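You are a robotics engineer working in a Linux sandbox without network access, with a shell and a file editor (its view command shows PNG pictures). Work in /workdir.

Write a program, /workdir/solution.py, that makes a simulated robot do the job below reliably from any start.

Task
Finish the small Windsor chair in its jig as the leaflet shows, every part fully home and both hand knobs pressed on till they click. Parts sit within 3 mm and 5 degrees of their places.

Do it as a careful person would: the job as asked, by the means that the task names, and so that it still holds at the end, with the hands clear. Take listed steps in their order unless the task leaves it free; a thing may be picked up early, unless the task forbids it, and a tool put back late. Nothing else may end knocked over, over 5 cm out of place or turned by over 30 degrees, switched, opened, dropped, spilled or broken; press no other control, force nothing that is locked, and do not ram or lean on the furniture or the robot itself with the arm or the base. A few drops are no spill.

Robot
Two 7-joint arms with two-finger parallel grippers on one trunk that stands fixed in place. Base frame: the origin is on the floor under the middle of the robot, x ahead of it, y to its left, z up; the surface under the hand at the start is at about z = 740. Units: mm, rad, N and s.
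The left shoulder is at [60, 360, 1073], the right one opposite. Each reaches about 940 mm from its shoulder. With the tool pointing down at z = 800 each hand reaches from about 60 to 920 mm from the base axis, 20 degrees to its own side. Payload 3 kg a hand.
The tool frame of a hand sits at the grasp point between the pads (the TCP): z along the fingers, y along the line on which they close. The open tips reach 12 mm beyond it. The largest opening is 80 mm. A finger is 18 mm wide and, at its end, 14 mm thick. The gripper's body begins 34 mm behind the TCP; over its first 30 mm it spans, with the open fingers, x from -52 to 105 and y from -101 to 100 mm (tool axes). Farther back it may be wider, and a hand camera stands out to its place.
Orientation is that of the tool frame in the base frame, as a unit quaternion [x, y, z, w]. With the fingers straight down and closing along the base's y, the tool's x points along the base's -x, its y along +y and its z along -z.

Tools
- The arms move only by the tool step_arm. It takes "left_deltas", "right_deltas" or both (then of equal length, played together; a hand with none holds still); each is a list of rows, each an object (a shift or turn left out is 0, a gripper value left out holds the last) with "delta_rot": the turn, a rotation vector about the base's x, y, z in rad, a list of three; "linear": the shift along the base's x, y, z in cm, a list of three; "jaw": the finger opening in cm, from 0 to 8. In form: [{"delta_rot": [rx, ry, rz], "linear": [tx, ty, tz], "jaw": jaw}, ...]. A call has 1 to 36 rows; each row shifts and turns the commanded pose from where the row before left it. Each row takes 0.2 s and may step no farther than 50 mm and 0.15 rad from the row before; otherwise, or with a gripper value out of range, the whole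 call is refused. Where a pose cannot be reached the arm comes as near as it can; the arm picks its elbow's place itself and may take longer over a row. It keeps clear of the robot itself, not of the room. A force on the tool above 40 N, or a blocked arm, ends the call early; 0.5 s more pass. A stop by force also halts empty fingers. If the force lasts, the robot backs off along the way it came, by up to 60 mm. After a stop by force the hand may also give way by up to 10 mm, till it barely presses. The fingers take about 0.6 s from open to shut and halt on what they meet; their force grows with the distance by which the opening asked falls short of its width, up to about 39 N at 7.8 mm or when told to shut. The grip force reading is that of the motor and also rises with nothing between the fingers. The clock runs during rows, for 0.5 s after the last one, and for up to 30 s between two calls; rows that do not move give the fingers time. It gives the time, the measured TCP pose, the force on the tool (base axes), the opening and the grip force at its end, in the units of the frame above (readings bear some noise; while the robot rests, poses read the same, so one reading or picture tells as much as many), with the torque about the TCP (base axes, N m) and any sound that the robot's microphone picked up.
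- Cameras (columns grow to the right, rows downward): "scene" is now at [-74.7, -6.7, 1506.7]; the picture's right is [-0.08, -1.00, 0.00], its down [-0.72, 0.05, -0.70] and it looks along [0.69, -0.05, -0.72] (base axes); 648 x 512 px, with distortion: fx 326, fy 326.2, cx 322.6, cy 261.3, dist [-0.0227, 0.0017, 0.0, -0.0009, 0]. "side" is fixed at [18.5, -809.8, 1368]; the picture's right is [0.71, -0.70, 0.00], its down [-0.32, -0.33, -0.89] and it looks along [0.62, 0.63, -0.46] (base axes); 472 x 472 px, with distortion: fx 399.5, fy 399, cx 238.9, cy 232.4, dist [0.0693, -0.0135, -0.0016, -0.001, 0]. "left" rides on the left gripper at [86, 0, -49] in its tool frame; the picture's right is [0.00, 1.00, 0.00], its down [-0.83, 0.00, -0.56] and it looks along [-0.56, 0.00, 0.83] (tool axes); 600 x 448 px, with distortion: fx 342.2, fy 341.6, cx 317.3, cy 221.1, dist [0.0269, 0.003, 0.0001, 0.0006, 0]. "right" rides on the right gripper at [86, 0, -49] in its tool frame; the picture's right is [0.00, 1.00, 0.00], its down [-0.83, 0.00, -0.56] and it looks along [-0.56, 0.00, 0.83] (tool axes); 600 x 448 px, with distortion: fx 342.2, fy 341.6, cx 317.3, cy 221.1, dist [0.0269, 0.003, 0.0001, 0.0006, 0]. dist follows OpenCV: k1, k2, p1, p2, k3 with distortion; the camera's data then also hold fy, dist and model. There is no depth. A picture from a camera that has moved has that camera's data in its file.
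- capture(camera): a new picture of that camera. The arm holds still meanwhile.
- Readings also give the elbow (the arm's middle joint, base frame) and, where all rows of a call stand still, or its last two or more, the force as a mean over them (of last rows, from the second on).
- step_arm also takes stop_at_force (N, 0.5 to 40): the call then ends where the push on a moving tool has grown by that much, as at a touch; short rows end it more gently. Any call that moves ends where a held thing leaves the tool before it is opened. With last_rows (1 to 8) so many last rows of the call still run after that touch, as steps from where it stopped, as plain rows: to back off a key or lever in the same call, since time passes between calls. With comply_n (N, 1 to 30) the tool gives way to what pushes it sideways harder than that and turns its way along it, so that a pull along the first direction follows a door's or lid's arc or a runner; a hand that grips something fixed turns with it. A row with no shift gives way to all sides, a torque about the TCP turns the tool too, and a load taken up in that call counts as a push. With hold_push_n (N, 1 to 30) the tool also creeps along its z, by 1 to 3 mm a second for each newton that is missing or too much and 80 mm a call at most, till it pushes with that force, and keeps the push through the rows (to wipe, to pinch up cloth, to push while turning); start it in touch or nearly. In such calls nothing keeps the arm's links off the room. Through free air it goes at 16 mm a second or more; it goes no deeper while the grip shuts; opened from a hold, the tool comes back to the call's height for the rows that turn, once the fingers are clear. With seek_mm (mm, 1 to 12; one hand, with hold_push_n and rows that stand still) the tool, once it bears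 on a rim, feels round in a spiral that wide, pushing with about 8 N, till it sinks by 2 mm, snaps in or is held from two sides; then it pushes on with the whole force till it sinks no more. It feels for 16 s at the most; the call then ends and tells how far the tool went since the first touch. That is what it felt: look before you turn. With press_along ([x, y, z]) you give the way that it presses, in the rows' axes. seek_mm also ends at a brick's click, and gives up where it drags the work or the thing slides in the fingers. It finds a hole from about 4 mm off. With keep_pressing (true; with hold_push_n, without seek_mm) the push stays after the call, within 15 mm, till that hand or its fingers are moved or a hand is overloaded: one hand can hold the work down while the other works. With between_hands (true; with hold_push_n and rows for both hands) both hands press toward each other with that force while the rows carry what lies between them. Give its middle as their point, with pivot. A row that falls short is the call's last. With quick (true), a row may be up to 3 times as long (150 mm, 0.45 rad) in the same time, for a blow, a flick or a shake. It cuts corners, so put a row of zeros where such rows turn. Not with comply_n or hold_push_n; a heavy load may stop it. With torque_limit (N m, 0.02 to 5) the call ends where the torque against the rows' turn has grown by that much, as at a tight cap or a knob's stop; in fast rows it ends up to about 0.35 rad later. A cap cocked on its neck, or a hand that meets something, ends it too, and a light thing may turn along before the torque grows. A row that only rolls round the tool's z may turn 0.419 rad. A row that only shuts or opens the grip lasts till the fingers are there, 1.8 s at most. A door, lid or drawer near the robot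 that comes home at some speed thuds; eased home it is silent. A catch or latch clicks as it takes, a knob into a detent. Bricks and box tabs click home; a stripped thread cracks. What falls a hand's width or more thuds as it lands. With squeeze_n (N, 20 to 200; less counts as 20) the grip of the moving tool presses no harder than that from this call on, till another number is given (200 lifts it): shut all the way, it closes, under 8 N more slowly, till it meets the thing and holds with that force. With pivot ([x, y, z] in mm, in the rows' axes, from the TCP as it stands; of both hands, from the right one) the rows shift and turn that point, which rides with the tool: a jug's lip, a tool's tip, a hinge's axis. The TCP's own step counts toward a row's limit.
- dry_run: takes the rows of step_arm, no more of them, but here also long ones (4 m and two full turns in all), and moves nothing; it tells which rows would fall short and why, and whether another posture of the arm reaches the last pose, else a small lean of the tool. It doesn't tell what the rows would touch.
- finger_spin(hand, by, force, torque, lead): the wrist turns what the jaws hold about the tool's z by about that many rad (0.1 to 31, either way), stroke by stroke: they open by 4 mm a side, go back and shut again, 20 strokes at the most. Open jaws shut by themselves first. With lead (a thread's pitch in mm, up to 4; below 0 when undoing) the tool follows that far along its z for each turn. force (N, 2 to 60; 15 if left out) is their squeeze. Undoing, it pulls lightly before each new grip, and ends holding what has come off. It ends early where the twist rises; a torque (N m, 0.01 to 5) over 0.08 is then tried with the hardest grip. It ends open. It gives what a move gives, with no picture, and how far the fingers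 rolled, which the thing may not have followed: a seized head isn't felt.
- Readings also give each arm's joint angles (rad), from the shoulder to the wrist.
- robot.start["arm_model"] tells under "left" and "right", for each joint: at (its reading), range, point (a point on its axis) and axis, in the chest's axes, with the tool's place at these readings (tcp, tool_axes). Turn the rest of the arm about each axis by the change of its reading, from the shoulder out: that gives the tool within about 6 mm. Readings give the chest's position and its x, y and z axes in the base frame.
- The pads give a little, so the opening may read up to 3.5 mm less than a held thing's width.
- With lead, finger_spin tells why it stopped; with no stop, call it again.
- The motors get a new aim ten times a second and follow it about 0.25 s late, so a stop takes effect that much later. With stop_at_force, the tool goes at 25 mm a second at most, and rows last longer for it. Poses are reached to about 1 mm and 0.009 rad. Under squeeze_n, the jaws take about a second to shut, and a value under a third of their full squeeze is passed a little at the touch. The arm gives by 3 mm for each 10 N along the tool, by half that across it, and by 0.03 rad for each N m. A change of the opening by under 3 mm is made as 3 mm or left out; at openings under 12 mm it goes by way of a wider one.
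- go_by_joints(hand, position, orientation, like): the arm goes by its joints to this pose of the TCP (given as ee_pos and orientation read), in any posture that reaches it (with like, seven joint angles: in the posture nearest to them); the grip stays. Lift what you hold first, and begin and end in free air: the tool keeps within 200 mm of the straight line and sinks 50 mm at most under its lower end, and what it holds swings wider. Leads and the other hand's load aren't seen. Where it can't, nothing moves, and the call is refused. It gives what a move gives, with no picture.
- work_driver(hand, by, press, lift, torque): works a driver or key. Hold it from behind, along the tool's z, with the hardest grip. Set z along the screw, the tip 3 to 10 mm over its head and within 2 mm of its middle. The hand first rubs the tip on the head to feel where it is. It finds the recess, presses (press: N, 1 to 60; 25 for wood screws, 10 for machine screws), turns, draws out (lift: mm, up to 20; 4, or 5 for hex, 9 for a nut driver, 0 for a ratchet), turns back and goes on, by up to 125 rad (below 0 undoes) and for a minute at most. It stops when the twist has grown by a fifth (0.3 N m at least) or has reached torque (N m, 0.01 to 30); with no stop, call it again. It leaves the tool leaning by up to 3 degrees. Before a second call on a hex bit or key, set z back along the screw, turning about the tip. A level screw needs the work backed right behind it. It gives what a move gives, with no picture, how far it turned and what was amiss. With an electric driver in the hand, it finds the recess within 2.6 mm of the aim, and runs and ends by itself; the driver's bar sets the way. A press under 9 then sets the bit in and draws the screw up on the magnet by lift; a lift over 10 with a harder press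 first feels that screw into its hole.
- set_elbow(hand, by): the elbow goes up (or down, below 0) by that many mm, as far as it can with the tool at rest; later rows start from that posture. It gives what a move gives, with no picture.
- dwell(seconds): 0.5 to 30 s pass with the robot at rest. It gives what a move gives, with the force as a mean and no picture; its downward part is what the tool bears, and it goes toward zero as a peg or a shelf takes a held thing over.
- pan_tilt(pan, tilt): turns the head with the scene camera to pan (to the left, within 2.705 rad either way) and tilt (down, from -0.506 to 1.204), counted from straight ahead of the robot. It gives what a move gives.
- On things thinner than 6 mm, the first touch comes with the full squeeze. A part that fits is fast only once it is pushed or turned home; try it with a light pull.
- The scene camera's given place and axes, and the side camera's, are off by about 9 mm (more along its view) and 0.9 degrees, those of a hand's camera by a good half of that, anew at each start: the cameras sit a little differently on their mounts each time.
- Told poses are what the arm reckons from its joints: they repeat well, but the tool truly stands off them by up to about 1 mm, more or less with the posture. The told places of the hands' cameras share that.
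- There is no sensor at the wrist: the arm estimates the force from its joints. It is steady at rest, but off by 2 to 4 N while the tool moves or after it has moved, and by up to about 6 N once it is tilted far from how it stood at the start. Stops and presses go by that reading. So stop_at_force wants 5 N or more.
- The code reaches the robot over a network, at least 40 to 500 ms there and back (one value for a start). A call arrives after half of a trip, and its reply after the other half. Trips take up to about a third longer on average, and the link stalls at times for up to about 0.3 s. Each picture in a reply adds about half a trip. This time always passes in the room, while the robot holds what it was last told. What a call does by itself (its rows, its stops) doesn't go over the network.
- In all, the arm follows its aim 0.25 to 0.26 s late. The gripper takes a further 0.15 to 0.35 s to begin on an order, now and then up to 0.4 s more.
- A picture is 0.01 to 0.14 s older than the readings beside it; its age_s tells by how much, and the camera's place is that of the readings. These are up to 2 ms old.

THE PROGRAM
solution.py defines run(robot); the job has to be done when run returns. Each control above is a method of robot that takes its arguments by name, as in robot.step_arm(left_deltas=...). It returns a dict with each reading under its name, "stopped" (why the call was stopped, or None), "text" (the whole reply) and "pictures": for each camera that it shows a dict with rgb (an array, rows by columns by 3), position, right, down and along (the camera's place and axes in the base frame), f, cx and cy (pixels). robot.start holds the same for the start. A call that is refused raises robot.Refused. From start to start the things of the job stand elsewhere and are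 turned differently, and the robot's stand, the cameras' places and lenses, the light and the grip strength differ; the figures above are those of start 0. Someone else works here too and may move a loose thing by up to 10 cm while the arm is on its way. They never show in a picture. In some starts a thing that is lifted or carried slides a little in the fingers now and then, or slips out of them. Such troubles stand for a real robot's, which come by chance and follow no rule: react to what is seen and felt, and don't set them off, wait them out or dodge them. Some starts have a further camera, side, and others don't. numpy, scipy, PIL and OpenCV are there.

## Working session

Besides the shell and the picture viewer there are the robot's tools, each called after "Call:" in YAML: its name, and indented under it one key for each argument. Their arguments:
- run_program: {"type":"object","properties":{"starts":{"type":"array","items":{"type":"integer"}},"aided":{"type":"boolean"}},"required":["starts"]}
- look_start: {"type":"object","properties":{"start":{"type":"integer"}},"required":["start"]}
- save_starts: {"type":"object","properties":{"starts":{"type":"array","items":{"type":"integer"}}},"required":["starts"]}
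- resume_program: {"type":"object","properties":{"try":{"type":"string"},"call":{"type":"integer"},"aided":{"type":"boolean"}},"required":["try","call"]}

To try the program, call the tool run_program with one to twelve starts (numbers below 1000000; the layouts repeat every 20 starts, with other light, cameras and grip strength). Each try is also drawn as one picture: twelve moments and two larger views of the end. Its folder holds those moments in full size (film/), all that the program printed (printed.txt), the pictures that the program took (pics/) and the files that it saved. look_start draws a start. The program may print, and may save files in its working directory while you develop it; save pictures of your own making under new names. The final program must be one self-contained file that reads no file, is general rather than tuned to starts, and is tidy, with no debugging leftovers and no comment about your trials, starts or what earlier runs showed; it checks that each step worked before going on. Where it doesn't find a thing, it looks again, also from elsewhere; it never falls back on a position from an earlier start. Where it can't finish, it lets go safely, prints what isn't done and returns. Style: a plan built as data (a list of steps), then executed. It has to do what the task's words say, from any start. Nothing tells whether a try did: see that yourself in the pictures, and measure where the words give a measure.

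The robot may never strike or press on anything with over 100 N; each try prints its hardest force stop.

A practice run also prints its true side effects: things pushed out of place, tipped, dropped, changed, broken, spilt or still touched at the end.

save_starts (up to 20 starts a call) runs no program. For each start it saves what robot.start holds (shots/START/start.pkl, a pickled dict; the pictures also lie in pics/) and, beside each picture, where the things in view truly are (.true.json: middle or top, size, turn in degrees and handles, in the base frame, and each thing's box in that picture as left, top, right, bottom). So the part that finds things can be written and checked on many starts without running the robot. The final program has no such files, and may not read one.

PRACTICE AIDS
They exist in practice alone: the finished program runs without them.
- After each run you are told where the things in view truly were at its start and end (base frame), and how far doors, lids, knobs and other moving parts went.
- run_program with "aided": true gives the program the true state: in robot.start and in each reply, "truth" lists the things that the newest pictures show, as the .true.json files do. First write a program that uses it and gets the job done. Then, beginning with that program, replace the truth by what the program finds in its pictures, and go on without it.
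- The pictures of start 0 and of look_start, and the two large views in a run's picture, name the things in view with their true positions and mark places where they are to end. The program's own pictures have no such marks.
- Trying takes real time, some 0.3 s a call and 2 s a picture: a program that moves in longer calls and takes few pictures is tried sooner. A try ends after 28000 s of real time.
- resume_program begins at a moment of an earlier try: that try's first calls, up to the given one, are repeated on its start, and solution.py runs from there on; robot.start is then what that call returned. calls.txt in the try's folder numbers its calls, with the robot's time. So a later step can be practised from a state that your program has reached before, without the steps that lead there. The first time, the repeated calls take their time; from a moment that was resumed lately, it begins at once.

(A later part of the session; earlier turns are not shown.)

```bash
cd /workdir && cat src/g_shop.py
```

```text
# ---------------------------------------------------------------- the workshop

BENCH_HEIGHT = 740.0
BENCH_AREA, WORK_AREA = (-320, 300, -640, 480), (-320, 260, -480, 480)
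# The heights on which a fallen part may rest: the bench, the jig's foot, the block, the rack, the seat.
FLOORS = (BENCH, BENCH + 9, BENCH + 17, BENCH + 22, 0)
ALL_ROUND, HALF_ROUND, OTHER_HALF = range(0, 360, 3), range(-90, 90, 3), range(90, 270, 3)
PROPPED = (30, 30, 8, 0.06, 0.06, 0.3)

# Views as (azimuth from the shoulder's bearing, elevation, distance, aside), mirrored for the right hand.
SEAT_VIEWS = [(40, 56, 230, 0), (40, 56, 260, 100), (40, 56, 260, -100), (60, 45, 220, 0), (10, 30, 230, 0),
              (10, 85, 210, 0), (-30, 70, 200, 0), (-40, 35, 230, 0), (-85, 55, 220, 0)]
# Views as (x, y, azimuth, elevation, distance), likewise; each further list is for what the one before didn't show.
BENCH_VIEWS = [[(-110, 60, -20, 75, 400), (40, 260, 0, 75, 460), (0, 260, -70, 65, 440), (-60, 400, 0, 75, 440)],
               [(120, 120, -80, 70, 420), (-150, 250, 20, 80, 380), (-60, 100, -40, 45, 480), (100, 380, -20, 60, 440)]]


def round_about(point, reach):
    return point[0] - reach, point[0] + reach, point[1] - reach, point[1] + reach


def levelled(shape, pose):
    """The pose in which a part that seems to be here would rest flat on the nearest floor."""
    flat = level(0, 0, 0, bearing(pose.R[:, 2])) * shape.lying if pose.lean > 45 else level(0, 0, 0, pose.yaw)
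    x, y, z = (pose(shape.points) - flat(shape.points)).mean(0)
    return flat.shifted((x, y, min(FLOORS, key=lambda floor: abs(floor - z))))


def closest_fit(thing, views):
    """A part's pose, how well it shows and in which guise; it is taken to rest squarely unless it clearly leans."""
    guesses = [(0, thing.pose, PROPPED)] * (thing.kind is RAIL or thing.fallen or thing.holder is not None)
    if thing.kind is not RAIL:
        guesses.append((0.1, levelled(thing.shape, thing.pose) if thing.fallen else thing.pose, FLAT))
    if thing.lies:
        guesses.append((0.07, levelled(thing.shape, thing.pose * Pose(thing.shape.length * Z, about(Y, 180))), FLAT))
    found = [(share + bonus, pose, share, shape) for (bonus, guess, freedom), reach, shape
             in product(guesses, (5, 11), thing.kind.guises if thing.fallen else [thing.shape])
             for pose, share in [fit(shape, guess, views, freedom, reach)]]
    if thing.fallen: note("  fits", [(round(f[0], 2), round(f[1].p[2], 1)) for f in found])  #D
    return max(found, key=lambda f: f[0])[1:]


def holes_show(crest, views):
    """Whether the crest rail lies with its holes up."""
    spots = crest(BOW_CENTRE + BOW_RADIUS * heading(np.arange(-40.0, 41, 10)) + 30 * Z)
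    light = np.mean([view.sample(view.rgb, view.project(spots)[None])[0].sum(1) for view in views], 0)
    note("holes", light[::2] / np.median(light[1::2]))  #D
    return np.median(light[::2]) < 0.85 * np.median(light[1::2])


class Workshop:
    """Both hands and all that is known of the bench."""

    def __init__(self, robot):
        self.robot = robot
        readings = dict(robot.start)
        self.hands = [Hand(robot, side, readings) for side in ("left", "right")]
        self.things = [Thing(SEAT, Pose()), Thing(JIG, Pose())]
        self.top = self.worker = None
        self.earlier = []

    def other(self, hand):
        return self.hands[hand is self.hands[0]]

    def loose(self, kind):
        return [thing for thing in self.things if thing.kind is kind and not thing.home]

    def standing(self, *without):
        held = [hand.load.thing for hand in self.hands if hand.load]
        return [(t.shape, t.pose) for t in self.things if not (t.lost or t in without or t in held)]

    def room(self, hand, also=()):
        other = self.other(hand)
        carried = [(other.load.thing.shape, other.pose * other.load.pose)] if other.load else []
        return Room(hand, self.standing() + [(other.shape, other.pose)] + other.posture.balls + carried + list(also))

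    # ------------------------------------------------------------ getting about

    def find_way(self, hand, goal, opening, parking=()):
        """A clear way to the goal; while there is none, the given hands are sent to rest one after the other."""
        way = self.room(hand).route(goal, opening)
        for parked in parking:
            if way is None:
                self.park(parked, insist=False)
                way = self.room(hand).route(goal, opening)
        return way

    def travel(self, hand, goal, jaw=None, insist=True):
        """Takes a hand to the goal on a clear way; if it insists, room is made for that."""
        if hand.winding > (1.8 if hand.load else 1.3):
            self.park(hand)
        way = self.find_way(hand, goal, max(hand.opening, jaw or 0), [self.other(hand), hand] * insist)
        try:
            if way is None:
                raise Blocked(f"there is no clear way for the {hand.side} hand")
            hand.follow(way, jaw)
        except (Blocked, Bumped) as e:  #R         except (Blocked, Bumped):
            note("  barred", hand.side, e, goal.p)  #D
            hand.failures.append(goal)
            raise

    def park(self, hand, insist=True):
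        """Takes a hand to its place of rest; if it insists, the other one goes first where it is in the way."""
        goal = hand.base * hand.rest
        if not hand.pose.near(goal, 10):
            if way := self.find_way(hand, goal, hand.opening, [self.other(hand)] * insist):
                with suppress(Blocked):
                    hand.follow(way)
            else:
                note("  no way to park", hand.side)  #D
                hand.climb(goal.p[2])
        if hand.winding > 0.6 or not hand.pose.near(goal, 10):
            hand.unwind()

    def make_way(self, hand):
        """Sends the other hand aside if it was the one at work till now."""
        if self.worker is self.other(hand):
            self.park(self.worker)
        self.worker = hand

    def visit(self, hand, wish, sight, also=(), insist=True):
        """Takes a hand to a vantage, or to the next best if it can't get there."""
        for tries_left in range(4, -1, -1):
            pose = self.room(hand, also).vantage(*wish, sight)
            try:
                return hand.pose.near(pose, 5) or self.travel(hand, pose, 80, insist)
            except Blocked:
                if not tries_left:
                    raise

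    def look(self, hand):
        """A picture from where the hand is, without what the other hand hides."""
        other = self.other(hand)
        return keep(hand.look().behind([(other.shape, other.pose)], 4), hand)  #R         return hand.look().behind([(other.shape, other.pose)], 4)

    def look_at(self, hand, targets, azimuth, elevation, distance, aside=0.0, without=()):
        sight = Room(hand, [t for t in self.standing(*without) if t[0] is not UNEXPLORED] + [(DISCS, Pose(BENCH * Z))])
        self.visit(hand, (targets, azimuth, elevation, distance, aside), sight)
        return self.look(hand)

    def look_round(self, hand, wishes):
        views = [self.look_at(hand, (x, y * hand.sign, BENCH), azimuth * hand.sign, *rest, without=self.things)
                 for x, y, azimuth, *rest in wishes]
        self.park(hand)
        return views

    def bare(self, views, *without, ahead=0.0):
        """The views without what the known things hide, but for the given ones."""
        return [view.behind([t for t in self.standing(*without) if t[0] is not UNEXPLORED], ahead=ahead) for view in views]

    # ------------------------------------------------------------ finding things

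    def find_seat(self):
        """Places the seat roughly from the head's camera, then finely from each hand's."""
        for hand in self.hands:
            hand.go(hand.rest)
        height = BENCH_HEIGHT - BENCH
        for pan in (None, 0.0, 0.35, -0.35):
            if pan is not None:
                self.hands[0].call("pan_tilt", pan=pan, tilt=0.75)
            view = View(self.hands[0].call("capture", camera="scene")["pictures"]["scene"])
            score, seat = search(SEAT.stencil(2, height) + DISCS.stencil(2, height), [view],
                                 (300, 850, -400, 400), range(-30, 31, 3))[0]
            note("seat", score, ps(seat))  #D
            if score > 0.45:
                break
        else:
            raise Trouble("the seat isn't to be seen")
        for hand in self.hands:
            hand.base = seat.shifted(height * Z).inverse()
        self.things.append(Thing(UNEXPLORED, Pose()))

    def calibrate(self, hand):
        ahead = bearing(-hand.shoulder)
        views = [self.look_at(hand, (0, 0, 0), ahead + azimuth * hand.sign, *rest) for azimuth, *rest in SEAT_VIEWS]
        hand.mount, hand.base = calibrate(views)
        note("calibrated", ps(hand.base.inverse()), hand.mount.to(Pose()))  #D

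    def seek(self, shape, views, stencil, yaws, rest=Pose(BENCH * Z), freedom=FLAT, area=BENCH_AREA, **options):
        """Places where a shape may lie, as (how well it matches, pose), the likeliest first."""
        found = []
        for score, guess in search(stencil, views, area, yaws, **{"count": 5, **options}):
            pose, share = fit(shape, guess * rest, views, freedom)
            found.append((0.5 * (share + score), pose))
        found.sort(key=lambda f: -f[0])
        if not options: note("seek", [(round(s, 2), np.round(p.p).astype(int).tolist(), round(p.yaw)) for s, p in found[:3]])  #D
        return found

    def seek_part(self, kind, views, area=BENCH_AREA):
        """Places where a part may stand upright on the bench."""
        height, freedom = (BENCH + 8, PROPPED) if kind is RAIL else (BENCH, FLAT)
        return self.seek(kind.shape, views, kind.shape.stencil(3, height), [0] if kind is KNOB else ALL_ROUND,
                         Pose(height * Z), freedom, area)

    def seek_fallen(self, kind, views, area):
        """Places where a fallen part may have come to rest, upright or on its side."""
        area, found = np.clip(area, np.repeat(WORK_AREA[::2], 2), np.repeat(WORK_AREA[1::2], 2)), []
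        for floor, shape, yaws in product(FLOORS, kind.guises, (HALF_ROUND, OTHER_HALF)):
            rests = [(shape.stencil(3, floor), Pose())] * kind.stands
            rests += [(shape.side_stencil(floor), shape.lying)] if kind.side else []
            for stencil, rest in rests:
                found += self.seek(shape, views, stencil, yaws, rest.shifted(floor * Z), FLAT if floor == BENCH else PROPPED,
                                   area, count=2, earlier=self.earlier)
        return sorted((f for f in found if f[1](kind.shape.points)[:, 2].min() > BENCH - 3), key=lambda f: -f[0])

    def seek_holder(self, shape, contents, views):
        """The likeliest place of a rack or block, judged by how well its parts show there too."""
        def filled(pose):
            return np.mean([fit(kind.shape, pose * slot, views, FLAT, 3)[1] for kind, slot in contents[::2]])

        places = [(match, pose * level(0, 0, 0, spin)) for (match, pose), spin
                  in product(self.seek(shape, views, shape.stencil(2, BENCH), HALF_ROUND)[:3], (0, 180))]
        return max(((0.4 * match + 0.6 * filled(pose), pose) for match, pose in places), key=lambda f: f[0])

    def take_stock(self, views):
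        """Notes the large things that the views show, each hiding its place from the next."""
        for kind in (RAIL, CREST):
            match, pose = self.seek_part(kind, self.bare(views, ahead=30))[0]
            note(kind.name, match)  #D
            if match < 0.6:
                raise Trouble(f"the {kind.name} isn't to be seen")
            self.things.append(Thing(kind.shape, pose, kind))
        for shape, contents in ((BLOCK, IN_BLOCK), (RACK, IN_RACK)):
            match, pose = self.seek_holder(shape, contents, self.bare(views, ahead=30))
            note(contents[0][0].name, match, ps(pose))  #D
            if match < 0.45:
                raise Trouble(f"the {contents[0][0].name}s aren't to be seen")
            holder = Thing(shape, pose)
            self.things += [holder] + [Thing(kind.shape, pose * slot, kind, holder, slot) for kind, slot in contents]
        foot = [(np.array([[0, 210, BENCH], [0, -210, BENCH]]), WHITE)]
        score, pose = search(foot, self.bare(views, ahead=30), (130, 400, -500, 400), range(-45, 46, 2))[0]
        note("leaflet", score, ps(pose))  #D
        if score > 0.6:
            self.things.append(Thing(LEAFLET, pose.shifted(BENCH * Z)))
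        for shape, lowest, yaws in ((OTHER_KIT, 1, HALF_ROUND), (REST, 2, ALL_ROUND)):
            plinth = Shape(shape.solids[:lowest], WALNUT)
            match, pose = self.seek(plinth, self.bare(views, ahead=30), plinth.stencil(2, BENCH), yaws)[0]
            if match > 0.3:
                self.things.append(Thing(shape, pose))
        for match, pose in self.seek_part(KNOB, self.bare(views, ahead=30)):
            if match > 0.6 and all(np.linalg.norm(pose.p - knob.pose.p) > 15 for knob in self.loose(KNOB)):
                self.things.append(Thing(KNOB.shape, level(*pose.p), KNOB))
        if len(self.loose(KNOB)) < 2:
            raise Trouble("the hand knobs aren't both to be seen")
        self.top = Delaunay(np.concatenate([pose(shape.points)[::5, :2] for shape, pose in self.standing()]))

    def survey(self):
        """Looks over the bench from both hands, and notes the parts and all else that stands there."""
        self.find_seat()
        known, views = self.things[:2], []
        for attempt, wishes in enumerate(BENCH_VIEWS):
            for hand in self.hands:
                if attempt == 0:
                    self.calibrate(hand)
                views += self.look_round(hand, wishes)
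            self.things = list(known)
            try:
                self.take_stock(views)
                self.earlier = self.bare(views)
                return
            except Trouble as missing:
                self.things, trouble = known + [Thing(UNEXPLORED, Pose())], missing
        raise trouble

    def close_views(self, hand, things):
        """Pictures of things that stand together, from close by and from two sides."""
        points = np.concatenate([thing.points for thing in things])
        middle, size = (points.min(0) + points.max(0)) / 2, np.ptp(points, axis=0).max()
        ahead = bearing(middle - hand.shoulder)
        targets = middle + 0.3 * size * np.array([X, -X, Y, -Y])
        return [self.look_at(hand, targets, ahead + aside * hand.sign, elevation, 150 + 0.55 * size, without=things)
                for aside, elevation in [(35, 55), (-35, 55)] + [(0, 85)] * things[0].fallen]

    def inspect(self, hand, things):
        """Measures things that stand together."""
        views = self.close_views(hand, things)
        for thing in things:
            clear = self.bare(views, thing)
            pose, share, shape = closest_fit(thing, clear)
            note("inspect", thing.kind.name, share, ps(pose), pose.p - thing.pose.p, [v.tag for v in views])  #D
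            if share > 0.5:
                thing.pose, thing.shape, thing.measured = unrolled(pose) if thing.lies else pose, shape, True
                thing.upturned = thing.kind is CREST and thing.fallen and holes_show(pose, clear)

    def nearest_hand(self, thing):
        """The hand on a thing's side, with the other one sent aside."""
        hand = self.worker = self.hands[int(thing.points[:, 1].mean() < 0)]
        self.park(self.other(hand))
        return hand

    def lookouts(self, thing):
        """Yields ever more views, with the area that they cover: first of a thing's last place, then of the whole bench."""
        hand, spot = self.nearest_hand(thing), np.r_[thing.points[:, :2].mean(0), BENCH]
        views = [self.look_at(hand, spot, bearing(spot - hand.shoulder) + aside, elevation, 400)
                 for aside, elevation in [(35, 70), (-35, 70)] + [(0, 88)] * thing.fallen]
        yield views, round_about(spot if thing.kind.side else thing.pose.p, 180)
        for wishes in BENCH_VIEWS:
            self.park(self.worker)
            for hand in self.hands:
                views += self.look_round(hand, wishes)
            yield views, round_about(spot, 300)

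    def find_holder(self, thing, views, _):
        holder, group = thing.holder, [t for t in self.things if t.holder is thing.holder]
        contents = [(t.kind, t.slot) for t in group]
        match, pose = self.seek_holder(holder.shape, contents, self.bare(views, holder, *group, ahead=30))
        if match > 0.45:
            holder.pose = pose
            for t in group:
                t.pose, t.measured = pose * t.slot, False
        return match > 0.45

    def find_moved(self, thing, views, area):
        match, thing.pose = self.seek_part(thing.kind, self.bare(views), area)[0]
        return match > 0.6

    def find_fallen(self, thing, views, area):
        """Goes to the likeliest places in turn, till the part shows there clearly from close by."""
        places = [(match - 0.12 * (self.top.find_simplex(middle[:2]) < 0), middle, pose)
                  for match, pose in self.seek_fallen(thing.kind, self.bare(views), area)
                  for middle in [pose(thing.shape.points).mean(0)]]
        note("TRUTH", truth(self.hands[0], thing.kind.name))  #D
        tried, best = [], (0, thing.pose)
        for match, middle, thing.pose in sorted(places, key=lambda f: -f[0]):
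            if match < 0.5 or best[0] > 0.75 or len(tried) == 3 or any(np.linalg.norm(middle - other) < 40 for other in tried):
                continue
            tried.append(middle)
            note("FALLEN?", match, middle, ps(thing.pose), [v.tag for v in views])  #D
            close = self.bare(self.close_views(self.nearest_hand(thing), [thing]))
            reach = 25 if thing.lies else 25 + np.linalg.norm(middle - thing.pose.p)
            found = self.seek_fallen(thing.kind, close, round_about(middle, reach))[:1]
            if found: note("FALLEN close", found[0][0], found[0][1](thing.shape.points).mean(0), ps(found[0][1]), [v.tag for v in close])  #D
            best = max([best] + found, key=lambda f: f[0])
        match, thing.pose = best
        return match > 0.62

    def find_in_slot(self, thing):
        """Looks whether a part that fell has dropped into a free slot of its holder; if not, it no longer has one."""
        holder, thing.holder = thing.holder, None
        taken = [t.slot for t in self.things if t.holder is holder]
        guesses = [replace(thing, pose=holder.pose * slot, holder=holder, slot=slot, fallen=False)
                   for _, slot in (IN_RACK if holder.shape is RACK else IN_BLOCK) if slot not in taken]
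        views = self.bare(self.close_views(self.nearest_hand(holder), guesses))
        share, pose, slot = max(((share, pose, guess.slot) for guess in guesses
                                 for pose, share, _ in [closest_fit(guess, views)]), key=lambda f: f[0])
        note("in slot?", share, ps(pose), slot.p, [v.tag for v in views])  #D
        if share > 0.65:
            thing.pose, thing.holder, thing.slot, thing.fallen = pose, holder, slot, False
        return share > 0.65

    def refind(self, thing):
        """Finds a part that isn't where it was, or the holder in which it stands."""
        if not (thing.fallen and thing.holder and self.find_in_slot(thing)):
            find = self.find_holder if thing.holder else self.find_fallen if thing.fallen else self.find_moved
            if not any(find(thing, *lookout) for lookout in self.lookouts(thing)):
                raise Hopeless(f"the {thing.kind.name} isn't to be seen anywhere")
        thing.lost = False

    def free_spots(self, thing, *shunned):
        """Poses in which a part may be laid on the bench, well away from the shunned things, as (cost, pose), the best first."""
        filled = self.standing(thing) + [(ball(70), Pose(t.points.mean(0))) for t in shunned]
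        others = cKDTree(np.concatenate([pose(shape.points)[:, :2] for shape, pose in filled]))
        places = np.array(list(product(range(-260, 200, 25), range(-450, 451, 25))), float)
        spots = []
        for yaw in range(0, 360, 30):
            rest = level(0, 0, BENCH, yaw) * (thing.shape.lying if thing.lies or not thing.kind.stands else Pose())
            middle = rest(thing.shape.points)[:, :2].mean(0)
            outlines = places[:, None] + (rest(thing.shape.points[::17])[:, :2] - middle)
            gaps = others.query(outlines, distance_upper_bound=60)[0].min(1).clip(0, 60)
            costs = np.linalg.norm(places - thing.points[:, :2].mean(0), axis=1) / 400 + (60 - gaps) / 30
            free = (gaps > 15) & (self.top.find_simplex(outlines) >= 0).all(1)
            spots += [(cost, rest.shifted(np.r_[place - middle, 0])) for cost, place in zip(costs[free], places[free])]
        return sorted(spots, key=lambda spot: spot[0])
```

```bash
cd /workdir && sed -n 1,240p src/h_job.py
```

```text
# ---------------------------------------------------------------- the job

TRIES = 14
FIRMEST = 28
MEETING = (500, 0, 1200)
DOWN = {"press_along": [0, 0, -1]}
# How far a part may have slid down between the fingers, in ranges that are tried one by one.
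SLIDES = [(0, -1, 1), range(2, 7), range(7, 12), range(12, 18), range(18, 26), range(-2, -8, -1)]


@dataclass
class Step:
    name: str
    kind: Kind
    home: Pose


def steps(kind, places, height):
    return [Step(kind.name + f" {k + 1} of {len(places)}" * (len(places) > 1), kind, Pose(place + height * Z))
            for k, place in enumerate(places)]


PLAN = (steps(WEDGE, LEG_ENDS, -12) + steps(LONG, LONG_HOLES, -18) + steps(SHORT, SHORT_HOLES, -18)
        + steps(POST, POST_HOLES, -18) + steps(RAIL, [0 * Z], 56) + steps(KNOB, POST_HOLES, 68)
        + steps(CREST, [0 * Z], 145))


def in_fingers(kind, tool, expected, views):
    """Where a held part is, given that it may have slid or tipped between the pads, and how well that shows."""
    frame = Pose(tool.p, about(Z, bearing(tool.R[:, 1]) - 90))
    inside = frame.inverse() * expected
    freedom = (2, 1.5, 1.5, 0.02, 0.02, 1e-5 if kind.spins is ROUND else 0.03)
    found = []
    for drops in SLIDES:
        guesses = [(0.002 * ahead ** 2 + 0.008 * abs(tip), frame * Pose((ahead, 0, -drop), about(Y, tip)) * inside)
                   for drop, ahead, tip in product(drops, either_way(1, 2, 3, 4), either_way(0.7, 1.5, 2.5, 4, 6, 8))]
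        found.append(fit(kind.shape.plain, likeliest(kind.shape, guesses, views), views, freedom, 4, frame))
    return max(found, key=lambda f: f[1] - min(0.04, 0.01 * abs(f[0].p[2] - expected.p[2])))


class Joiner(Workshop):
    """Takes the parts one by one and sets them in."""

    backdrop = grasp = None

    # ------------------------------------------------------------ taking a part

    def planner(self, parts):
        return Planner({(hand, thing): Room(hand, self.standing(thing)) for hand in self.hands for thing in parts})

    def best_grasp(self, parts, home):
        """The best grasp on one of the parts: straight to the chair, or first to a handier spot on the bench."""
        planner, first = self.planner(parts), parts[0]
        cost, grasp = planner.move(first.pose, False) if first.upturned else planner.move(home, True)
        if cost > AWKWARD and not (first.holder or first.upturned):
            cost, grasp = min((cost, grasp), self.planner([first]).relay(self.free_spots(first), home), key=lambda f: f[0])
        if grasp: grasp.cost = cost  #D
        return grasp

    def in_the_way(self, thing):
        """The fewest loose parts that must be moved for a hand to get at this one."""
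        others = [t for t in self.things if t.kind and not (t.home or t.lost or t is thing)]
        options = []
        for hand in self.hands:
            emptied = Planner({(hand, thing): Room(hand, self.standing(thing, *others))})
            alone = {t: Planner({(hand, thing): Room(hand, [(t.shape, t.pose)])}) for t in others}
            for hold in thing.kind.rescues if thing.lies else thing.kind.holds:
                if (cost := emptied.taking(hand, thing, hold, thing.pose)[0]) < np.inf:
                    parts = [t for t in others if alone[t].taking(hand, thing, hold, thing.pose)[0] == np.inf]
                    options += [(cost + hold.cost + 10 * len(parts), parts)] * bool(parts)
        return min(options, key=lambda option: option[0], default=(0, []))[1]

    def clearing(self, thing, depth=2):
        """A grasp that sets aside a part which is in the way of this one."""
        parts = self.in_the_way(thing) if depth else []
        note("in the way", [(t.kind.name, t.pose.p) for t in parts])  #D
        for part in parts:
            home = next(step.home for step in PLAN if step.kind is part.kind)
            if grasp := self.planner([part]).relay(self.free_spots(part, thing), home)[1]:
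                grasp.cost = 0.0  #D
                return grasp
        return next(filter(None, (self.clearing(part, depth - 1) for part in parts)), None)

    def plan(self, step):
        """The grasp for a step. A fallen part comes first; if it can't go to this place, it waits for a later one."""
        loose = self.loose(step.kind)
        for parts in [[thing] for thing in loose if thing.fallen] + [[thing for thing in loose if not thing.fallen]]:
            if parts and (grasp := self.best_grasp(parts, step.home)):
                return grasp
        for thing in loose:
            if grasp := self.clearing(thing):
                return grasp
        raise Hopeless(f"neither hand can take the {step.kind.name} to its place")

    def choose(self, step):
        """Picks the part and the grasp for a step, once that part has been seen from close by."""
        for thing in self.loose(step.kind):
            if thing.lost:
                self.refind(thing)
            if thing.fallen and not thing.measured:
                self.measure(self.nearest_hand(thing), thing)
        while True:
            grasp = self.plan(step)
            self.make_way(grasp.hand)
            if grasp.thing.measured:
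                return grasp
            self.measure(grasp.hand, grasp.thing)

    def measure(self, hand, thing):
        self.inspect(hand, [t for t in self.things if t.holder is thing.holder] if thing.holder else [thing])
        if not thing.measured:
            raise Lost(thing)

    def still_there(self, grasp):
        """Looks at the part under the fingers; gives how far it stands from where it was measured."""
        view, thing = self.look(grasp.hand), grasp.thing
        seen, share = fit(thing.shape, thing.pose, self.bare([view], thing), (3, 3, 1, 0.003, 0.003, 0.01), 8)
        point = thing.pose.local(grasp.start(grasp.hold.tool.p))
        off = seen(point) - thing.pose(point)
        note("before grip", share, off, view.tag)  #D
        return off if share > 0.45 and np.linalg.norm(np.cross(off, unit(seen(point) - view.pose.p))) < 4.5 else None

    def come_down(self, grasp, tool):
        """Brings the open fingers down round the part and shuts them; tells what went wrong, if anything."""
        hand, thing, hold = grasp.hand, grasp.thing, grasp.hold
        over = tool.p + (grasp.start(thing.shape.points)[:, 2].max() - tool.p[2] + 18) * hold.way_up(grasp.start)
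        hand.shift(over - hand.pose.p)
        hand.settle(over, within=0.6)
        if hand.shift(tool.p - hand.pose.p, 5, stop_at_force=8)["stopped"] and hand.pose.p[2] > tool.p[2] + 3:
            return "can't be got between the fingers"
        if not thing.holder and self.still_there(grasp) is None:
            return MOVED
        hand.grip(0)
        st(hand, "gripped")  #D
        if not hold.fits(hand.opening):
            hand.grip(hold.span + 14)
            return "wasn't gripped"

    def take(self, grasp):
        hand, thing, hold = grasp.hand, grasp.thing, grasp.hold
        up, height = hold.way_up(grasp.start), rise(thing.kind, grasp.start, hold)
        above = (grasp.start * hold.tool).shifted(height * up)
        self.travel(hand, above, jaw=hold.span + 14)
        self.backdrop = self.look(self.other(hand)) if self.post_watcher(grasp) else None
        off = self.still_there(grasp)
        if off is None:
            raise Lost(thing)
        across = hand.pose.R[:, 1]
        grasp.start, thing.pose = (pose.shifted(across * (off @ across)) for pose in (grasp.start, thing.pose))
        tool = grasp.start * hold.tool
        self.clear_way(hand, tool)
        if mishap := self.come_down(grasp, tool):
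            hand.shift((above.p[2] - hand.pose.p[2]) * up, 20)
            hand.failures += [tool] * (thing.fallen and mishap != MOVED)
            raise Lost(thing, mishap) if thing.holder or mishap == MOVED else Fallen(thing, mishap)
        pose = hand.pose.inverse() * grasp.start
        hand.load = Load(thing, pose.shifted(-Y * pose(hold.tool.p)[1]), hand.opening)
        hand.clicked = False
        hand.shift((height if hold.slanted else 40) * up, 10)
        st(hand, "lifted")  #D

    def clear_way(self, hand, goal):
        """Makes sure that the arm can go straight to a goal close by."""
        if not hand.reaches(goal):
            self.park(self.other(hand), insist=False)
            if not hand.reaches(goal):
                hand.failures.append(goal)
                raise Blocked(f"the {hand.side} hand can't reach down there")

    # ------------------------------------------------------------ watching it

    def post_watcher(self, grasp):
        """Puts the other hand where it sees the part, over its place, from the side; tells whether it got there."""
        hand, watcher, kind = grasp.hand, self.other(grasp.hand), grasp.thing.kind
        hover = grasp.goal.shifted((kind.stroke + kind.hover) * Z)
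        tool = grasp.goal * grasp.hold.tool
        working = [shape for pose in (tool.shifted(height * Z) for height in np.linspace(0, kind.stroke + 70, 3))
                   for shape in [(hand_shape(45), pose)] + hand.posture_at(pose).balls]
        points = hover(kind.shape.points)
        targets = [points.mean(0) + share * np.ptp(points[:, 2]) * Z for share in (-0.45, -0.2, 0.1)]
        sight = Room(watcher, self.standing(grasp.thing) + [(hand_shape(round(grasp.hold.width)), hover * grasp.hold.tool)])
        facing = bearing(points.mean(0) - watcher.shoulder) - 45 * watcher.sign
        azimuth = min((hand.azimuth(tool) + aside for aside in (90, -90)), key=lambda a: abs(wrap(a - facing)))
        try:
            self.visit(watcher, (targets, azimuth, 22, 290, 0), sight, working, insist=False)
        except Blocked:
            return False
        return True

    def watcher_posted(self, hand):
        return self.backdrop and self.other(hand).pose.near(self.backdrop.hand, 1)

    def anchor(self, view, hidden_by):
        """Sets a view's camera right by the leg ends, where it shows them."""
        seat, share = fit(DISCS, Pose(), [view.behind(hidden_by, 4).behind([(t.shape, t.pose) for t in self.things if t.home])],
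                          (1, 1, 0.01, 1e-5, 1e-5, 1e-5), 3, Pose(0 * Z, view.pose.R))
        note("  anchor", share, seat.p, view.tag)  #D
        if share > 0.6 and np.linalg.norm(seat.p) < 2.5:
            view.pose = seat.inverse() * view.pose

    def watch(self, hand, thing):
        """Pictures of a thing on or over the chair from both hands, and of what has changed for the watching one."""
        views = [self.look(h) for h in (hand, self.other(hand))]
        for view in views:
            self.anchor(view, [(thing.shape, hand.pose * hand.load.pose if hand.load else thing.pose)])
        views = self.bare(views, thing)
        return views + [views[1].less(self.backdrop)] if self.watcher_posted(hand) else views

    def line_up(self, hand, hover):
        """Measures how the held part sits in the fingers and brings it exactly over its place."""
        thing = hand.load.thing
        for _ in range(4):
            views, expected = self.watch(hand, thing), hand.pose * hand.load.pose
            pose, share = in_fingers(thing.kind, hand.pose, expected, views)
            case("hand", thing, hand, expected, views, self.backdrop, pose)  #D
            note("in hand", share, ps(pose), "moved", expected.to(pose) * (1, 1, 1, 57, 57, 57), [round(support(thing.shape, pose, [v]), 2) for v in views])  #D
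            if share < 0.45:
                raise Trouble(f"the {thing.kind.name} can't be made out in the fingers")
            hand.load.pose = hand.pose.inverse() * pose
            if thing.kind.spins is ROUND:
                hover = Pose(hover.p, swing(pose.R[:, 2], Z) @ pose.R)
            off = pose.to(hover)
            if np.linalg.norm(off[3:]) > 0.008:
                hand.go(hover * hand.load.pose.inverse(), pace=15)
            hand.settle(hover.p, hand.load.pose.p)
            if np.linalg.norm(off[:2]) < 3 and abs(off[2]) < 5 and np.linalg.norm(off[3:]) < 0.04:
                return

    # ------------------------------------------------------------ setting it in

    def press_in(self, hand, goal, feel):
        """Lowers the held part into its place and pushes it home; tells whether it went in."""
        kind = hand.load.thing.kind

        def proud():
            return (hand.pose * hand.load.pose).p[2] - goal.p[2]

        def push(force, **options):
```

```bash
cd /workdir && sed -n 241,460p src/h_job.py; cat final_run.py; cat src/z_dbg.py
```

```text
            rows = 6 if options else min(36, 6 + int(max(0, proud()) / 2.5))
            hand.play([{}] * rows, hold_push_n=force, **DOWN, **options)
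            note("pushed", force, options, proud(), hand.force, hand.opening)  #D

        way = proud() + 2
        self.clear_way(hand, hand.pose.shifted(-way * Z))
        hand.shift(-way * Z, way / 25, stop_at_force=8)
        note("lowered", proud(), hand.force)  #D
        if proud() > kind.entered:
            push(10)
        if proud() > kind.entered and feel:
            push(kind.push, seek_mm=4)
        if proud() > kind.entered and not hand.clicked:
            return False
        push(kind.push)
        if proud() > 2.5 and not hand.clicked:
            push(FIRMEST)
        return True

    def let_go(self, grasp, pose, up=Z):
        hand, thing = grasp.hand, grasp.thing
        hand.load, thing.pose = None, pose
        hand.grip(grasp.hold.width + 9)
        hand.shift(rise(thing.kind, pose, grasp.hold) * up, 20)

    def put(self, grasp):
        hand, kind = grasp.hand, grasp.thing.kind
        hover = grasp.goal.shifted((kind.stroke + kind.hover) * Z)
        self.travel(hand, hover * hand.load.pose.inverse())
        for attempt, aside in enumerate([0] + either_way(1.2, 2.4)):
            if not self.watcher_posted(hand):
                self.post_watcher(grasp)
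            self.line_up(hand, hover.shifted(aside * heading(hand.azimuth(hand.pose))))
            if self.press_in(hand, grasp.goal, attempt > 0 and kind in (LONG, SHORT, POST)):
                return
            hand.shift((hover.p[2] - (hand.pose * hand.load.pose).p[2]) * Z, 10)
        raise Trouble(f"the {kind.name} won't go in")

    def press_with_tips(self, grasp):
        """Presses a knob down with the shut fingers."""
        hand = grasp.hand
        above, tip = hand.pose.p, np.array([9 * np.clip(-4 * hand.pose.R[2, 0], -1, 1), 0, 12])
        hand.grip(0)
        hand.settle(grasp.goal.p + 26 * Z, tip)
        hand.shift(-10 * Z, 1.5, stop_at_force=8)
        for force in (18, FIRMEST):
            if not hand.clicked:
                hand.play([{}] * 8, hold_push_n=force, **DOWN)
                note("poked", force, hand.pose(tip), hand.force)  #D
        hand.shift(above - hand.pose.p, 20)
        hand.grip(grasp.hold.width + 10)

    def press_in_grip(self, grasp, proud):
        """Grips a part that stands proud again and pushes it on."""
        hand = grasp.hand
        tool = (grasp.goal * grasp.hold.tool).shifted(proud * Z)
        hand.shift((tool.p[2] - hand.pose.p[2]) * Z, 5, stop_at_force=8)
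        hand.grip(0)
        hand.load = Load(grasp.thing, grasp.hold.tool.inverse(), hand.opening)
        hand.play([{}] * 24, hold_push_n=FIRMEST, **DOWN)
        self.let_go(grasp, grasp.goal)

    def see_home(self, grasp):
        """Checks in pictures that the part is home, and that a knob has clicked; presses it on if not."""
        hand, thing, kind = grasp.hand, grasp.thing, grasp.thing.kind
        for _ in range(4):
            views = self.watch(hand, thing)
            guess = likeliest(kind.shape, [(0.02 * (h > 1), grasp.goal.shifted((x, y, h))) for h, x, y
                                           in product(range(kind.stroke), either_way(1), either_way(1))], views)
            pose, share = fit(kind.shape.plain, guess, views, (1.5, 1.5, 1.5, 0.01, 0.01, 0.01), 4)
            proud = pose.p[2] - grasp.goal.p[2]
            case("set", thing, hand, grasp.goal, views, self.backdrop, pose)  #D
            note("set", share, ps(pose), "off", pose.p - grasp.goal.p, [round(support(thing.shape, pose, [v]), 2) for v in views])  #D
            if share < 0.4:
                raise Fallen(thing, "isn't in its place")
            if hand.clicked if kind is KNOB else proud < 2:
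                thing.home = True
                return
            if kind is KNOB:
                self.press_with_tips(grasp)
            else:
                self.press_in_grip(grasp, proud)
        raise Trouble(f"the {kind.name} won't go fully home")

    def set_in(self, grasp):
        """Puts the held part in its place and sees it home; one that slips right over its place may be in it, too."""
        thing = grasp.thing
        try:
            self.put(grasp)
        except Fallen:
            if np.linalg.norm((thing.pose.p - grasp.goal.p)[:2]) > 6:
                raise
            note("dropped over its place")  #D
        thing.holder, thing.lost = None, False
        self.let_go(grasp, grasp.goal)
        self.see_home(grasp)

    # ------------------------------------------------------------ setting it aside

    def ease_level(self, hand, level_tool, lever):
        """Lays a rail flat that has swung down in the fingers, pivoting it on its low end."""
        sag = min(1, (hand.pose.p[2] - level_tool.p[2]) / np.linalg.norm(lever))
        way = lever * (1 - np.sqrt(1 - sag ** 2))
        note("ease", sag, lever, way)  #D
        hand.shift(15 * Z)
        hand.shift(way, 20)
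        hand.shift(-20 * Z, 5, stop_at_force=8)
        for step in (-way / 36, 0 * way):
            hand.play([hand.row(np.r_[step, 0, 0, 0])] * 36, hold_push_n=8, **DOWN)
            st(hand, "eased")  #D

    def put_down(self, grasp, goal):
        """Sets the held part down by touch, on the bench or in its holder."""
        hand, thing = grasp.hand, grasp.thing
        tool, ahead = goal * hand.load.pose.inverse(), heading(hand.azimuth(goal * grasp.hold.tool))
        lever = ahead * max((goal(thing.shape.points) - tool.p) @ ahead, key=abs) * (thing.kind in (RAIL, CREST))
        up = grasp.hold.way_up(goal) if goal is grasp.start else Z
        height = rise(thing.kind, goal, grasp.hold) + np.linalg.norm(lever)
        self.travel(hand, tool.shifted(height * up))
        hand.settle(tool.p + height * up)
        hand.shift(-(height + 2) * up, 5, stop_at_force=8)
        short = hand.pose.p[2] - tool.p[2]
        note("put down", short, hand.force)  #D
        if goal.lean > 45:
            thing.holder, thing.fallen = None, True
        if thing.holder and short > 6:
            hand.play([{}] * 6, hold_push_n=8, seek_mm=4, **DOWN)
        elif lever.any() and short > 12:
            self.ease_level(hand, tool, lever)
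            thing.lost = thing.fallen = True
        self.let_go(grasp, goal, up)
        thing.measured = False

    def pass_over(self, grasp):
        """Passes an upturned part to the other hand, which thus has it the right way up; gives that hand's grasp."""
        giver, taker, thing = grasp.hand, self.other(grasp.hand), grasp.thing
        self.travel(giver, giver.base * Pose(MEETING, hand_axes(-90 * giver.sign, 85)))
        pose = giver.pose * giver.load.pose * Pose(30 * Z, about(X, 180))
        planner, spots = self.planner([thing]), self.free_spots(thing)[:150]
        options = [(cost + hold.cost + effort(taker, [tool]) + 6 * max(0, tool.R[2, 2]) + 3 * tool.R[2, 0], (hold, spot))
                   for hold in thing.kind.holds for tool in [pose * hold.tool] for cost, spot in spots
                   if np.linalg.norm(tool.p - giver.pose.p) > 33]
        option = cheapest(options, lambda option: planner.placing(taker, thing, *option)[0])[1]
        if option is None:
            raise Blocked(f"the {taker.side} hand can't take the {thing.kind.name} over")
        hold, spot = option
        tool = pose * hold.tool
        note("pass", hold.tool.p, tool.p, tool.R, ps(spot))  #D
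        self.travel(taker, tool * Pose(-60 * Z), jaw=hold.width + 20, insist=False)
        taker.shift(tool.p - taker.pose.p, 5, stop_at_force=8)
        taker.grip(0)
        st(taker, "taken over")  #D
        if not hold.fits(taker.opening):
            taker.release(hold.width + 20)
            raise Trouble(f"the {taker.side} hand didn't get hold of the {thing.kind.name}")
        taker.load, thing.upturned = Load(thing, taker.pose.inverse() * pose, taker.opening), False
        self.grasp = Grasp(taker, thing, hold, spot, spot, False)
        giver.release(hold.width + 20)
        self.make_way(taker)
        return self.grasp

    # ------------------------------------------------------------ the steps

    def attempt(self, step):
        """Brings a part home, or at least to where it is better taken; tells whether it is home."""
        grasp = self.grasp = self.choose(step)
        tool = grasp.hold.tool  #D
        note("==", step.name, grasp.hand.side, "cost", grasp.cost, "tilt", round(angle_between(tool.R[:, 2], -Z)), tool.p, "az",  #D
             round(grasp.hand.azimuth(grasp.start * tool)), round(grasp.hand.azimuth(grasp.goal * tool)), "" if grasp.final else "RELAY " + ps(grasp.goal))  #D
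        self.take(grasp)
        if grasp.final:
            self.set_in(grasp)
        else:
            if grasp.thing.upturned:
                grasp = self.pass_over(grasp)
            self.put_down(grasp, grasp.goal)
        return grasp.final

    def put_back(self):
        """Returns what a hand still holds to where it came from."""
        if self.grasp and self.grasp.hand.load:
            self.put_down(self.grasp, self.grasp.start)

    def do(self, step):
        """Carries out one step, beginning it anew when something goes wrong."""
        for hand in self.hands:
            hand.failures.clear()
        for _ in range(TRIES):
            try:
                self.put_back()
                if self.attempt(step):
                    return
            except Trouble as trouble:
                print(f"{step.name}: {trouble}")
                note("RETRY", step.name, trouble)  #D
                save_state(self, "retry")  #D
        raise Hopeless(f"{step.name} failed {TRIES} times")

    def let_down(self):
        """Lowers what is still held till it rests on something, and lets go."""
        for hand in self.hands:
            if hand.load:
                hand.shift((BENCH - hand.pose.p[2]) * Z, 5, stop_at_force=8)
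                hand.release(hand.load.width + 14)

    def withdraw(self):
        """Puts down what is still held and takes both hands clear."""
        parking = [partial(self.park, hand) for hand in sorted(self.hands, key=lambda hand: hand is not self.worker)]
        for action in [self.put_back, self.let_down] + parking:
            try:
                action()
            except Trouble as trouble:
                print(f"While withdrawing: {trouble}")


def run(robot):
    joiner, left = Joiner(robot), list(PLAN)
    try:
        joiner.survey()
        while left:
            joiner.do(left[0])
            left.pop(0)
    except Exception as reason:
        print(f"Stopped: {reason}")
    joiner.withdraw()
    print("Not done: " + ", ".join(step.name for step in left) if left else "The chair is finished.")


import pickle, time, os
np.set_printoptions(suppress=True, linewidth=200, precision=2)
DBG = dict(calls=0, t=0.0, pics=0, log=None, quiet=False)
def ps(p): return '%s yaw %.1f lean %s' % (np.round(p.p, 1), p.yaw, np.round(np.degrees(p.R[:2, 2]), 1))
def note(*a):
    line = '[%d %.0fs cpu%.0f] ' % (DBG['calls'], DBG['t'], time.process_time()) + ' '.join(('%.2f' % x) if isinstance(x, float) else str(x) for x in a)
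    if DBG['log'] == 'print': print(line); return
    with open('log.txt', 'a') as f: f.write(line.replace('np.float64', '') + '\n')
def counted(h, control, r):
    DBG['calls'] += 1; DBG['t'] = r.get('t', DBG['t'])
    if control == 'capture': return
    if control in ('dry_run', 'set_elbow'): return
    extra = [l for l in r['text'].split('\n') if l.strip() and not l.startswith(('t:', 'left_', 'right_', 'chest', 'head', 'left joints', 'right joints', 'truth'))]
    if extra or r.get('stopped'): note('  !', h.side, control, h.pose.p, 'F', h.force, 'open', h.opening, str(extra).replace('the force on the tool changed by as much as was asked; the commanded pose now lies on the row\'s line, as far along as the tool got','FORCE')[:330])
def short(h, path, r):
    if 'fall short' not in r['text']: return
    import re
    k = int(re.search(r'row (\d+)', r['text']).group(1)); o = DBG['shop'].other(h)
    room = Room(h, [(o.shape, o.pose)] + o.posture.balls)
    note('  dry', h.side, r['text'][r['text'].index('('):][:70], 'of', len(path) - 1, 'gap', round(room.gap(path[k], h.opening)), round(room.gap(path[k - 1], h.opening)), 'strain', float(h.strain(path[k])), path[k].p, h.reading('joint angles'))
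def st(h, tag=''): note(tag, h.side, h.pose.p, 'F', h.force, 'T', h.reading('wrist_torque'), 'open', h.opening)
def pk(p): return (p.p, p.R)
def keep(v, h, tag=''):
    d = dict(v.__dict__, rgb=cv2.imencode('.png', v.rgb.astype(np.uint8))[1], pose=pk(v.pose), told=pk(v.told), depth=cv2.imencode('.png', np.minimum(v.depth, 65000).astype(np.uint16))[1], hand=pk(h.pose), opening=h.opening, side=h.side)
    v.tag = 'p%03d' % DBG['calls']
    pickle.dump(d, open(v.tag + '.pkl', 'wb')); return v
def case(what, thing, hand, expected, views, backdrop, pose):
    pickle.dump(dict(what=what, kind=sname(thing), tool=pk(hand.pose), expected=pk(expected), pose=pk(pose), backdrop=backdrop.tag if len(views) > 2 else None,
                     views=[(v.tag, pk(v.pose), cv2.imencode('.png', np.minimum(v.depth, 65000).astype(np.uint16))[1]) for v in views[:2]]), open('case%03d.pkl' % DBG['calls'], 'wb'))
def truth(h, name):
    return [(np.round(h.base(t['centre']), 1).tolist(), t['yaw'], t['tilt']) for t in h.readings.get('truth', []) if name in t['name']]
SHAPES = dict(SEAT=SEAT, JIG=JIG, RACK=RACK, BLOCK=BLOCK, REST=REST, LEAFLET=LEAFLET, OTHER_KIT=OTHER_KIT, UNEXPLORED=UNEXPLORED)
KINDS = dict(WEDGE=WEDGE, LONG=LONG, SHORT=SHORT, POST=POST, RAIL=RAIL, KNOB=KNOB, CREST=CREST)
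SHAPES.update({k: v.shape for k, v in KINDS.items()})
def sname(t): return [k for k, v in SHAPES.items() if v.solids is t.shape.solids][0]
def save_state(shop, tag=None):
    s = dict(calls=DBG['calls'], tag=tag, readings={k: v for k, v in shop.hands[0].readings.items() if k not in ('pictures', 'arm_model')}, hands=[(pk(h.base), pk(h.mount)) for h in shop.hands],
             things=[(sname(t), pk(t.pose), shop.things.index(t.holder) if t.holder in shop.things else None, t.home) for t in shop.things], measured=[t.measured for t in shop.things], flags=[(t.lost, t.fallen, t.upturned) for t in shop.things], top=shop.top and shop.top.points[np.unique(shop.top.convex_hull)], worker=[getattr(shop, 'worker', None) is h for h in shop.hands])
    pickle.dump(s, open('state%03d.pkl' % DBG['calls'], 'wb')); note('STATE', tag)
def load_state(shop, f):
    s = pickle.load(open(f, 'rb')); DBG['calls'] = s['calls']
    rd = shop.hands[0].readings; rd.setdefault('arm_model', pickle.load(open('/workdir/shots/0/start.pkl', 'rb'))['arm_model'])
    for k, v in s['readings'].items(): rd.setdefault(k, v)
    for h, (b, m) in zip(shop.hands, s['hands']): h.base, h.mount = Pose(*b), Pose(*m)
    shop.things = [Thing(SHAPES[n], Pose(*p), KINDS.get(n), home=home) for n, p, _, home in s['things']]
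    for t, (_, _, k, _) in zip(shop.things, s['things']): t.holder = None if k is None else shop.things[k]
    for t in shop.things:
        if t.holder: t.slot = min([sl for k, sl in IN_RACK + IN_BLOCK if k is t.kind], key=lambda sl: np.linalg.norm((t.holder.pose * sl).p - t.pose.p))
    for t, m in zip(shop.things, s.get('measured', [])): t.measured = m
    for t, m in zip(shop.things, s.get('flags', [])): t.lost, t.fallen, t.upturned = m
    shop.top = Delaunay(s['top']) if s.get('top') is not None else Delaunay(np.concatenate([p(sh.points)[::5, :2] for sh, p in shop.standing()]))
    import glob
    d = os.path.dirname(f); z = [g for g in sorted(glob.glob(d + '/state*.pkl')) if pickle.load(open(g, 'rb'))['tag'] == 0]
    if z and getattr(shop, 'want_earlier', True):
        s0 = pickle.load(open(z[0], 'rb')); P = [g for g in sorted(glob.glob(d + '/p???.pkl')) if int(g[-7:-4]) <= s0['calls']]
        shop.earlier = [lv(g).behind([(SHAPES[n], Pose(*p)) for n, p, _, _ in s0['things']]) for g in P[9:13] + P[22:]]
    for h, w in zip(shop.hands, s.get('worker', [0, 1])):
        if w: shop.worker = h
    return s
def lv(f):
    d=pickle.load(open(f,'rb')); v=View.__new__(View); v.__dict__.update(d); v.rgb=(cv2.imdecode(v.rgb,-1) if v.rgb.ndim<3 else v.rgb).astype(np.float32); v.pose=Pose(*d['pose']); v.told=Pose(*d['told'])
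    if 'hidden' in d: v.depth=np.where(d['hidden']>0,50,FAR).astype(np.float32)
    else: v.depth=cv2.imdecode(v.depth,-1).astype(np.float32); v.hand=Pose(*v.hand)
    return v
```

```bash
cd /workdir && cp -r src src_030; ls runs | sed 's/_.*//' | sort | uniq -c | tr '\n' ' '; echo; ls runs | tail -3; for d in runs/*; do n=$(grep -c "slipped out" $d/printed.txt 2>/dev/null); [ "$n" != "0" ] && [ -n "$n" ] && echo -n "$(basename $d):$n "; done; echo; cat x6.py; cat x8.py
```

```text
      1 002       1 003       1 004       1 005       1 006       1 007       1 008       1 009       4 010      10 011       4 012       1 013       1 014       1 015       1 016      12 017       1 018      10 019       1 020       1 021      12 022       1 023       8 024      12 025      10 026      12 027      10 028       1 029       8 030 
030_start262
030_start263
030_start264
022_start130:2 024_start200:5 024_start201:5 024_start202:6 024_start203:5 024_start204:4 024_start205:5 024_start206:5 024_start207:6 025_start208:1 025_start215:1 026_start220:6 026_start221:6 026_start222:5 026_start223:6 026_start224:5 026_start225:4 026_start226:3 026_start227:4 026_start228:6 026_start229:6 027_start230:2 027_start232:1 027_start233:1 030_start257:7 030_start258:5 030_start259:7 030_start260:6 030_start261:7 030_start262:7 030_start263:5 030_start264:6 
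import traceback
def run(robot):
    shop=DBG['shop']=Joiner(robot); step=None
    try:
        shop.survey(); save_state(shop,0)
        for k,step in enumerate(PLAN):
            shop.do(step); save_state(shop,k+1)
        print('DONE')
    except Exception as e:
        print('TROUBLE',step and step.name,e); note('TROUBLE',traceback.format_exc()[-900:]); save_state(shop,99)
    shop.withdraw()
import traceback
_play=Hand.play; DROP=dict(on=False,rng=None,left=0)
def play(self,rows,**o):
    if self.load and DROP['on'] and not o and len(rows)>2:
        k=DROP['left']; DROP['left']-=len(rows)
        if k<len(rows)-1:
            DROP['on']=False; rows=[dict(r) for r in rows[:k+3]]; rows[k]['jaw']=(self.opening+12)/10
            self.call('step_arm',**{self.side+'_deltas':rows+[{'jaw':0}]}); note('DROPPED',self.load.thing.kind.name,self.pose.p)
            return _play(self,[{}])
    return _play(self,rows,**o)
Hand.play=play
def doom(robot):
    if DROP['rng'] is None: DROP['rng']=np.random.default_rng(int(abs(robot.start['pictures']['scene']['rgb'].astype(int).sum())))
    DROP['on']=True; DROP['left']=int(DROP['rng'].integers(1,15))

def run(robot):
    shop=DBG['shop']=Joiner(robot)
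    shop.survey(); save_state(shop,0); doom(robot); DROP['on']=False; rng=DROP['rng']
    doomed={int(rng.integers(a,b)) for a,b in [(0,4),(4,9),(9,13),(13,15),(15,16),(16,18),(18,19)]}
    for k,step in enumerate(PLAN):
        if not shop.loose(step.kind): continue
        if k in doomed: doom(robot)
        try:
            shop.do(step); save_state(shop,k+1)
            if k in doomed: print('OK','(no drop)'*DROP['on'])
            DROP['on']=False
        except Exception as e:
            print('FAIL',step.name,e); note('TROUBLE',traceback.format_exc()[-500:]); save_state(shop,99)
            DROP['on']=False; shop.withdraw()
            shop.things=[t for t in shop.things if not (t.lost and not t.home)]
            for t in shop.things:
                if t.fallen and not t.home: t.kind=None
            if step.kind is RAIL: break
    shop.withdraw()
```

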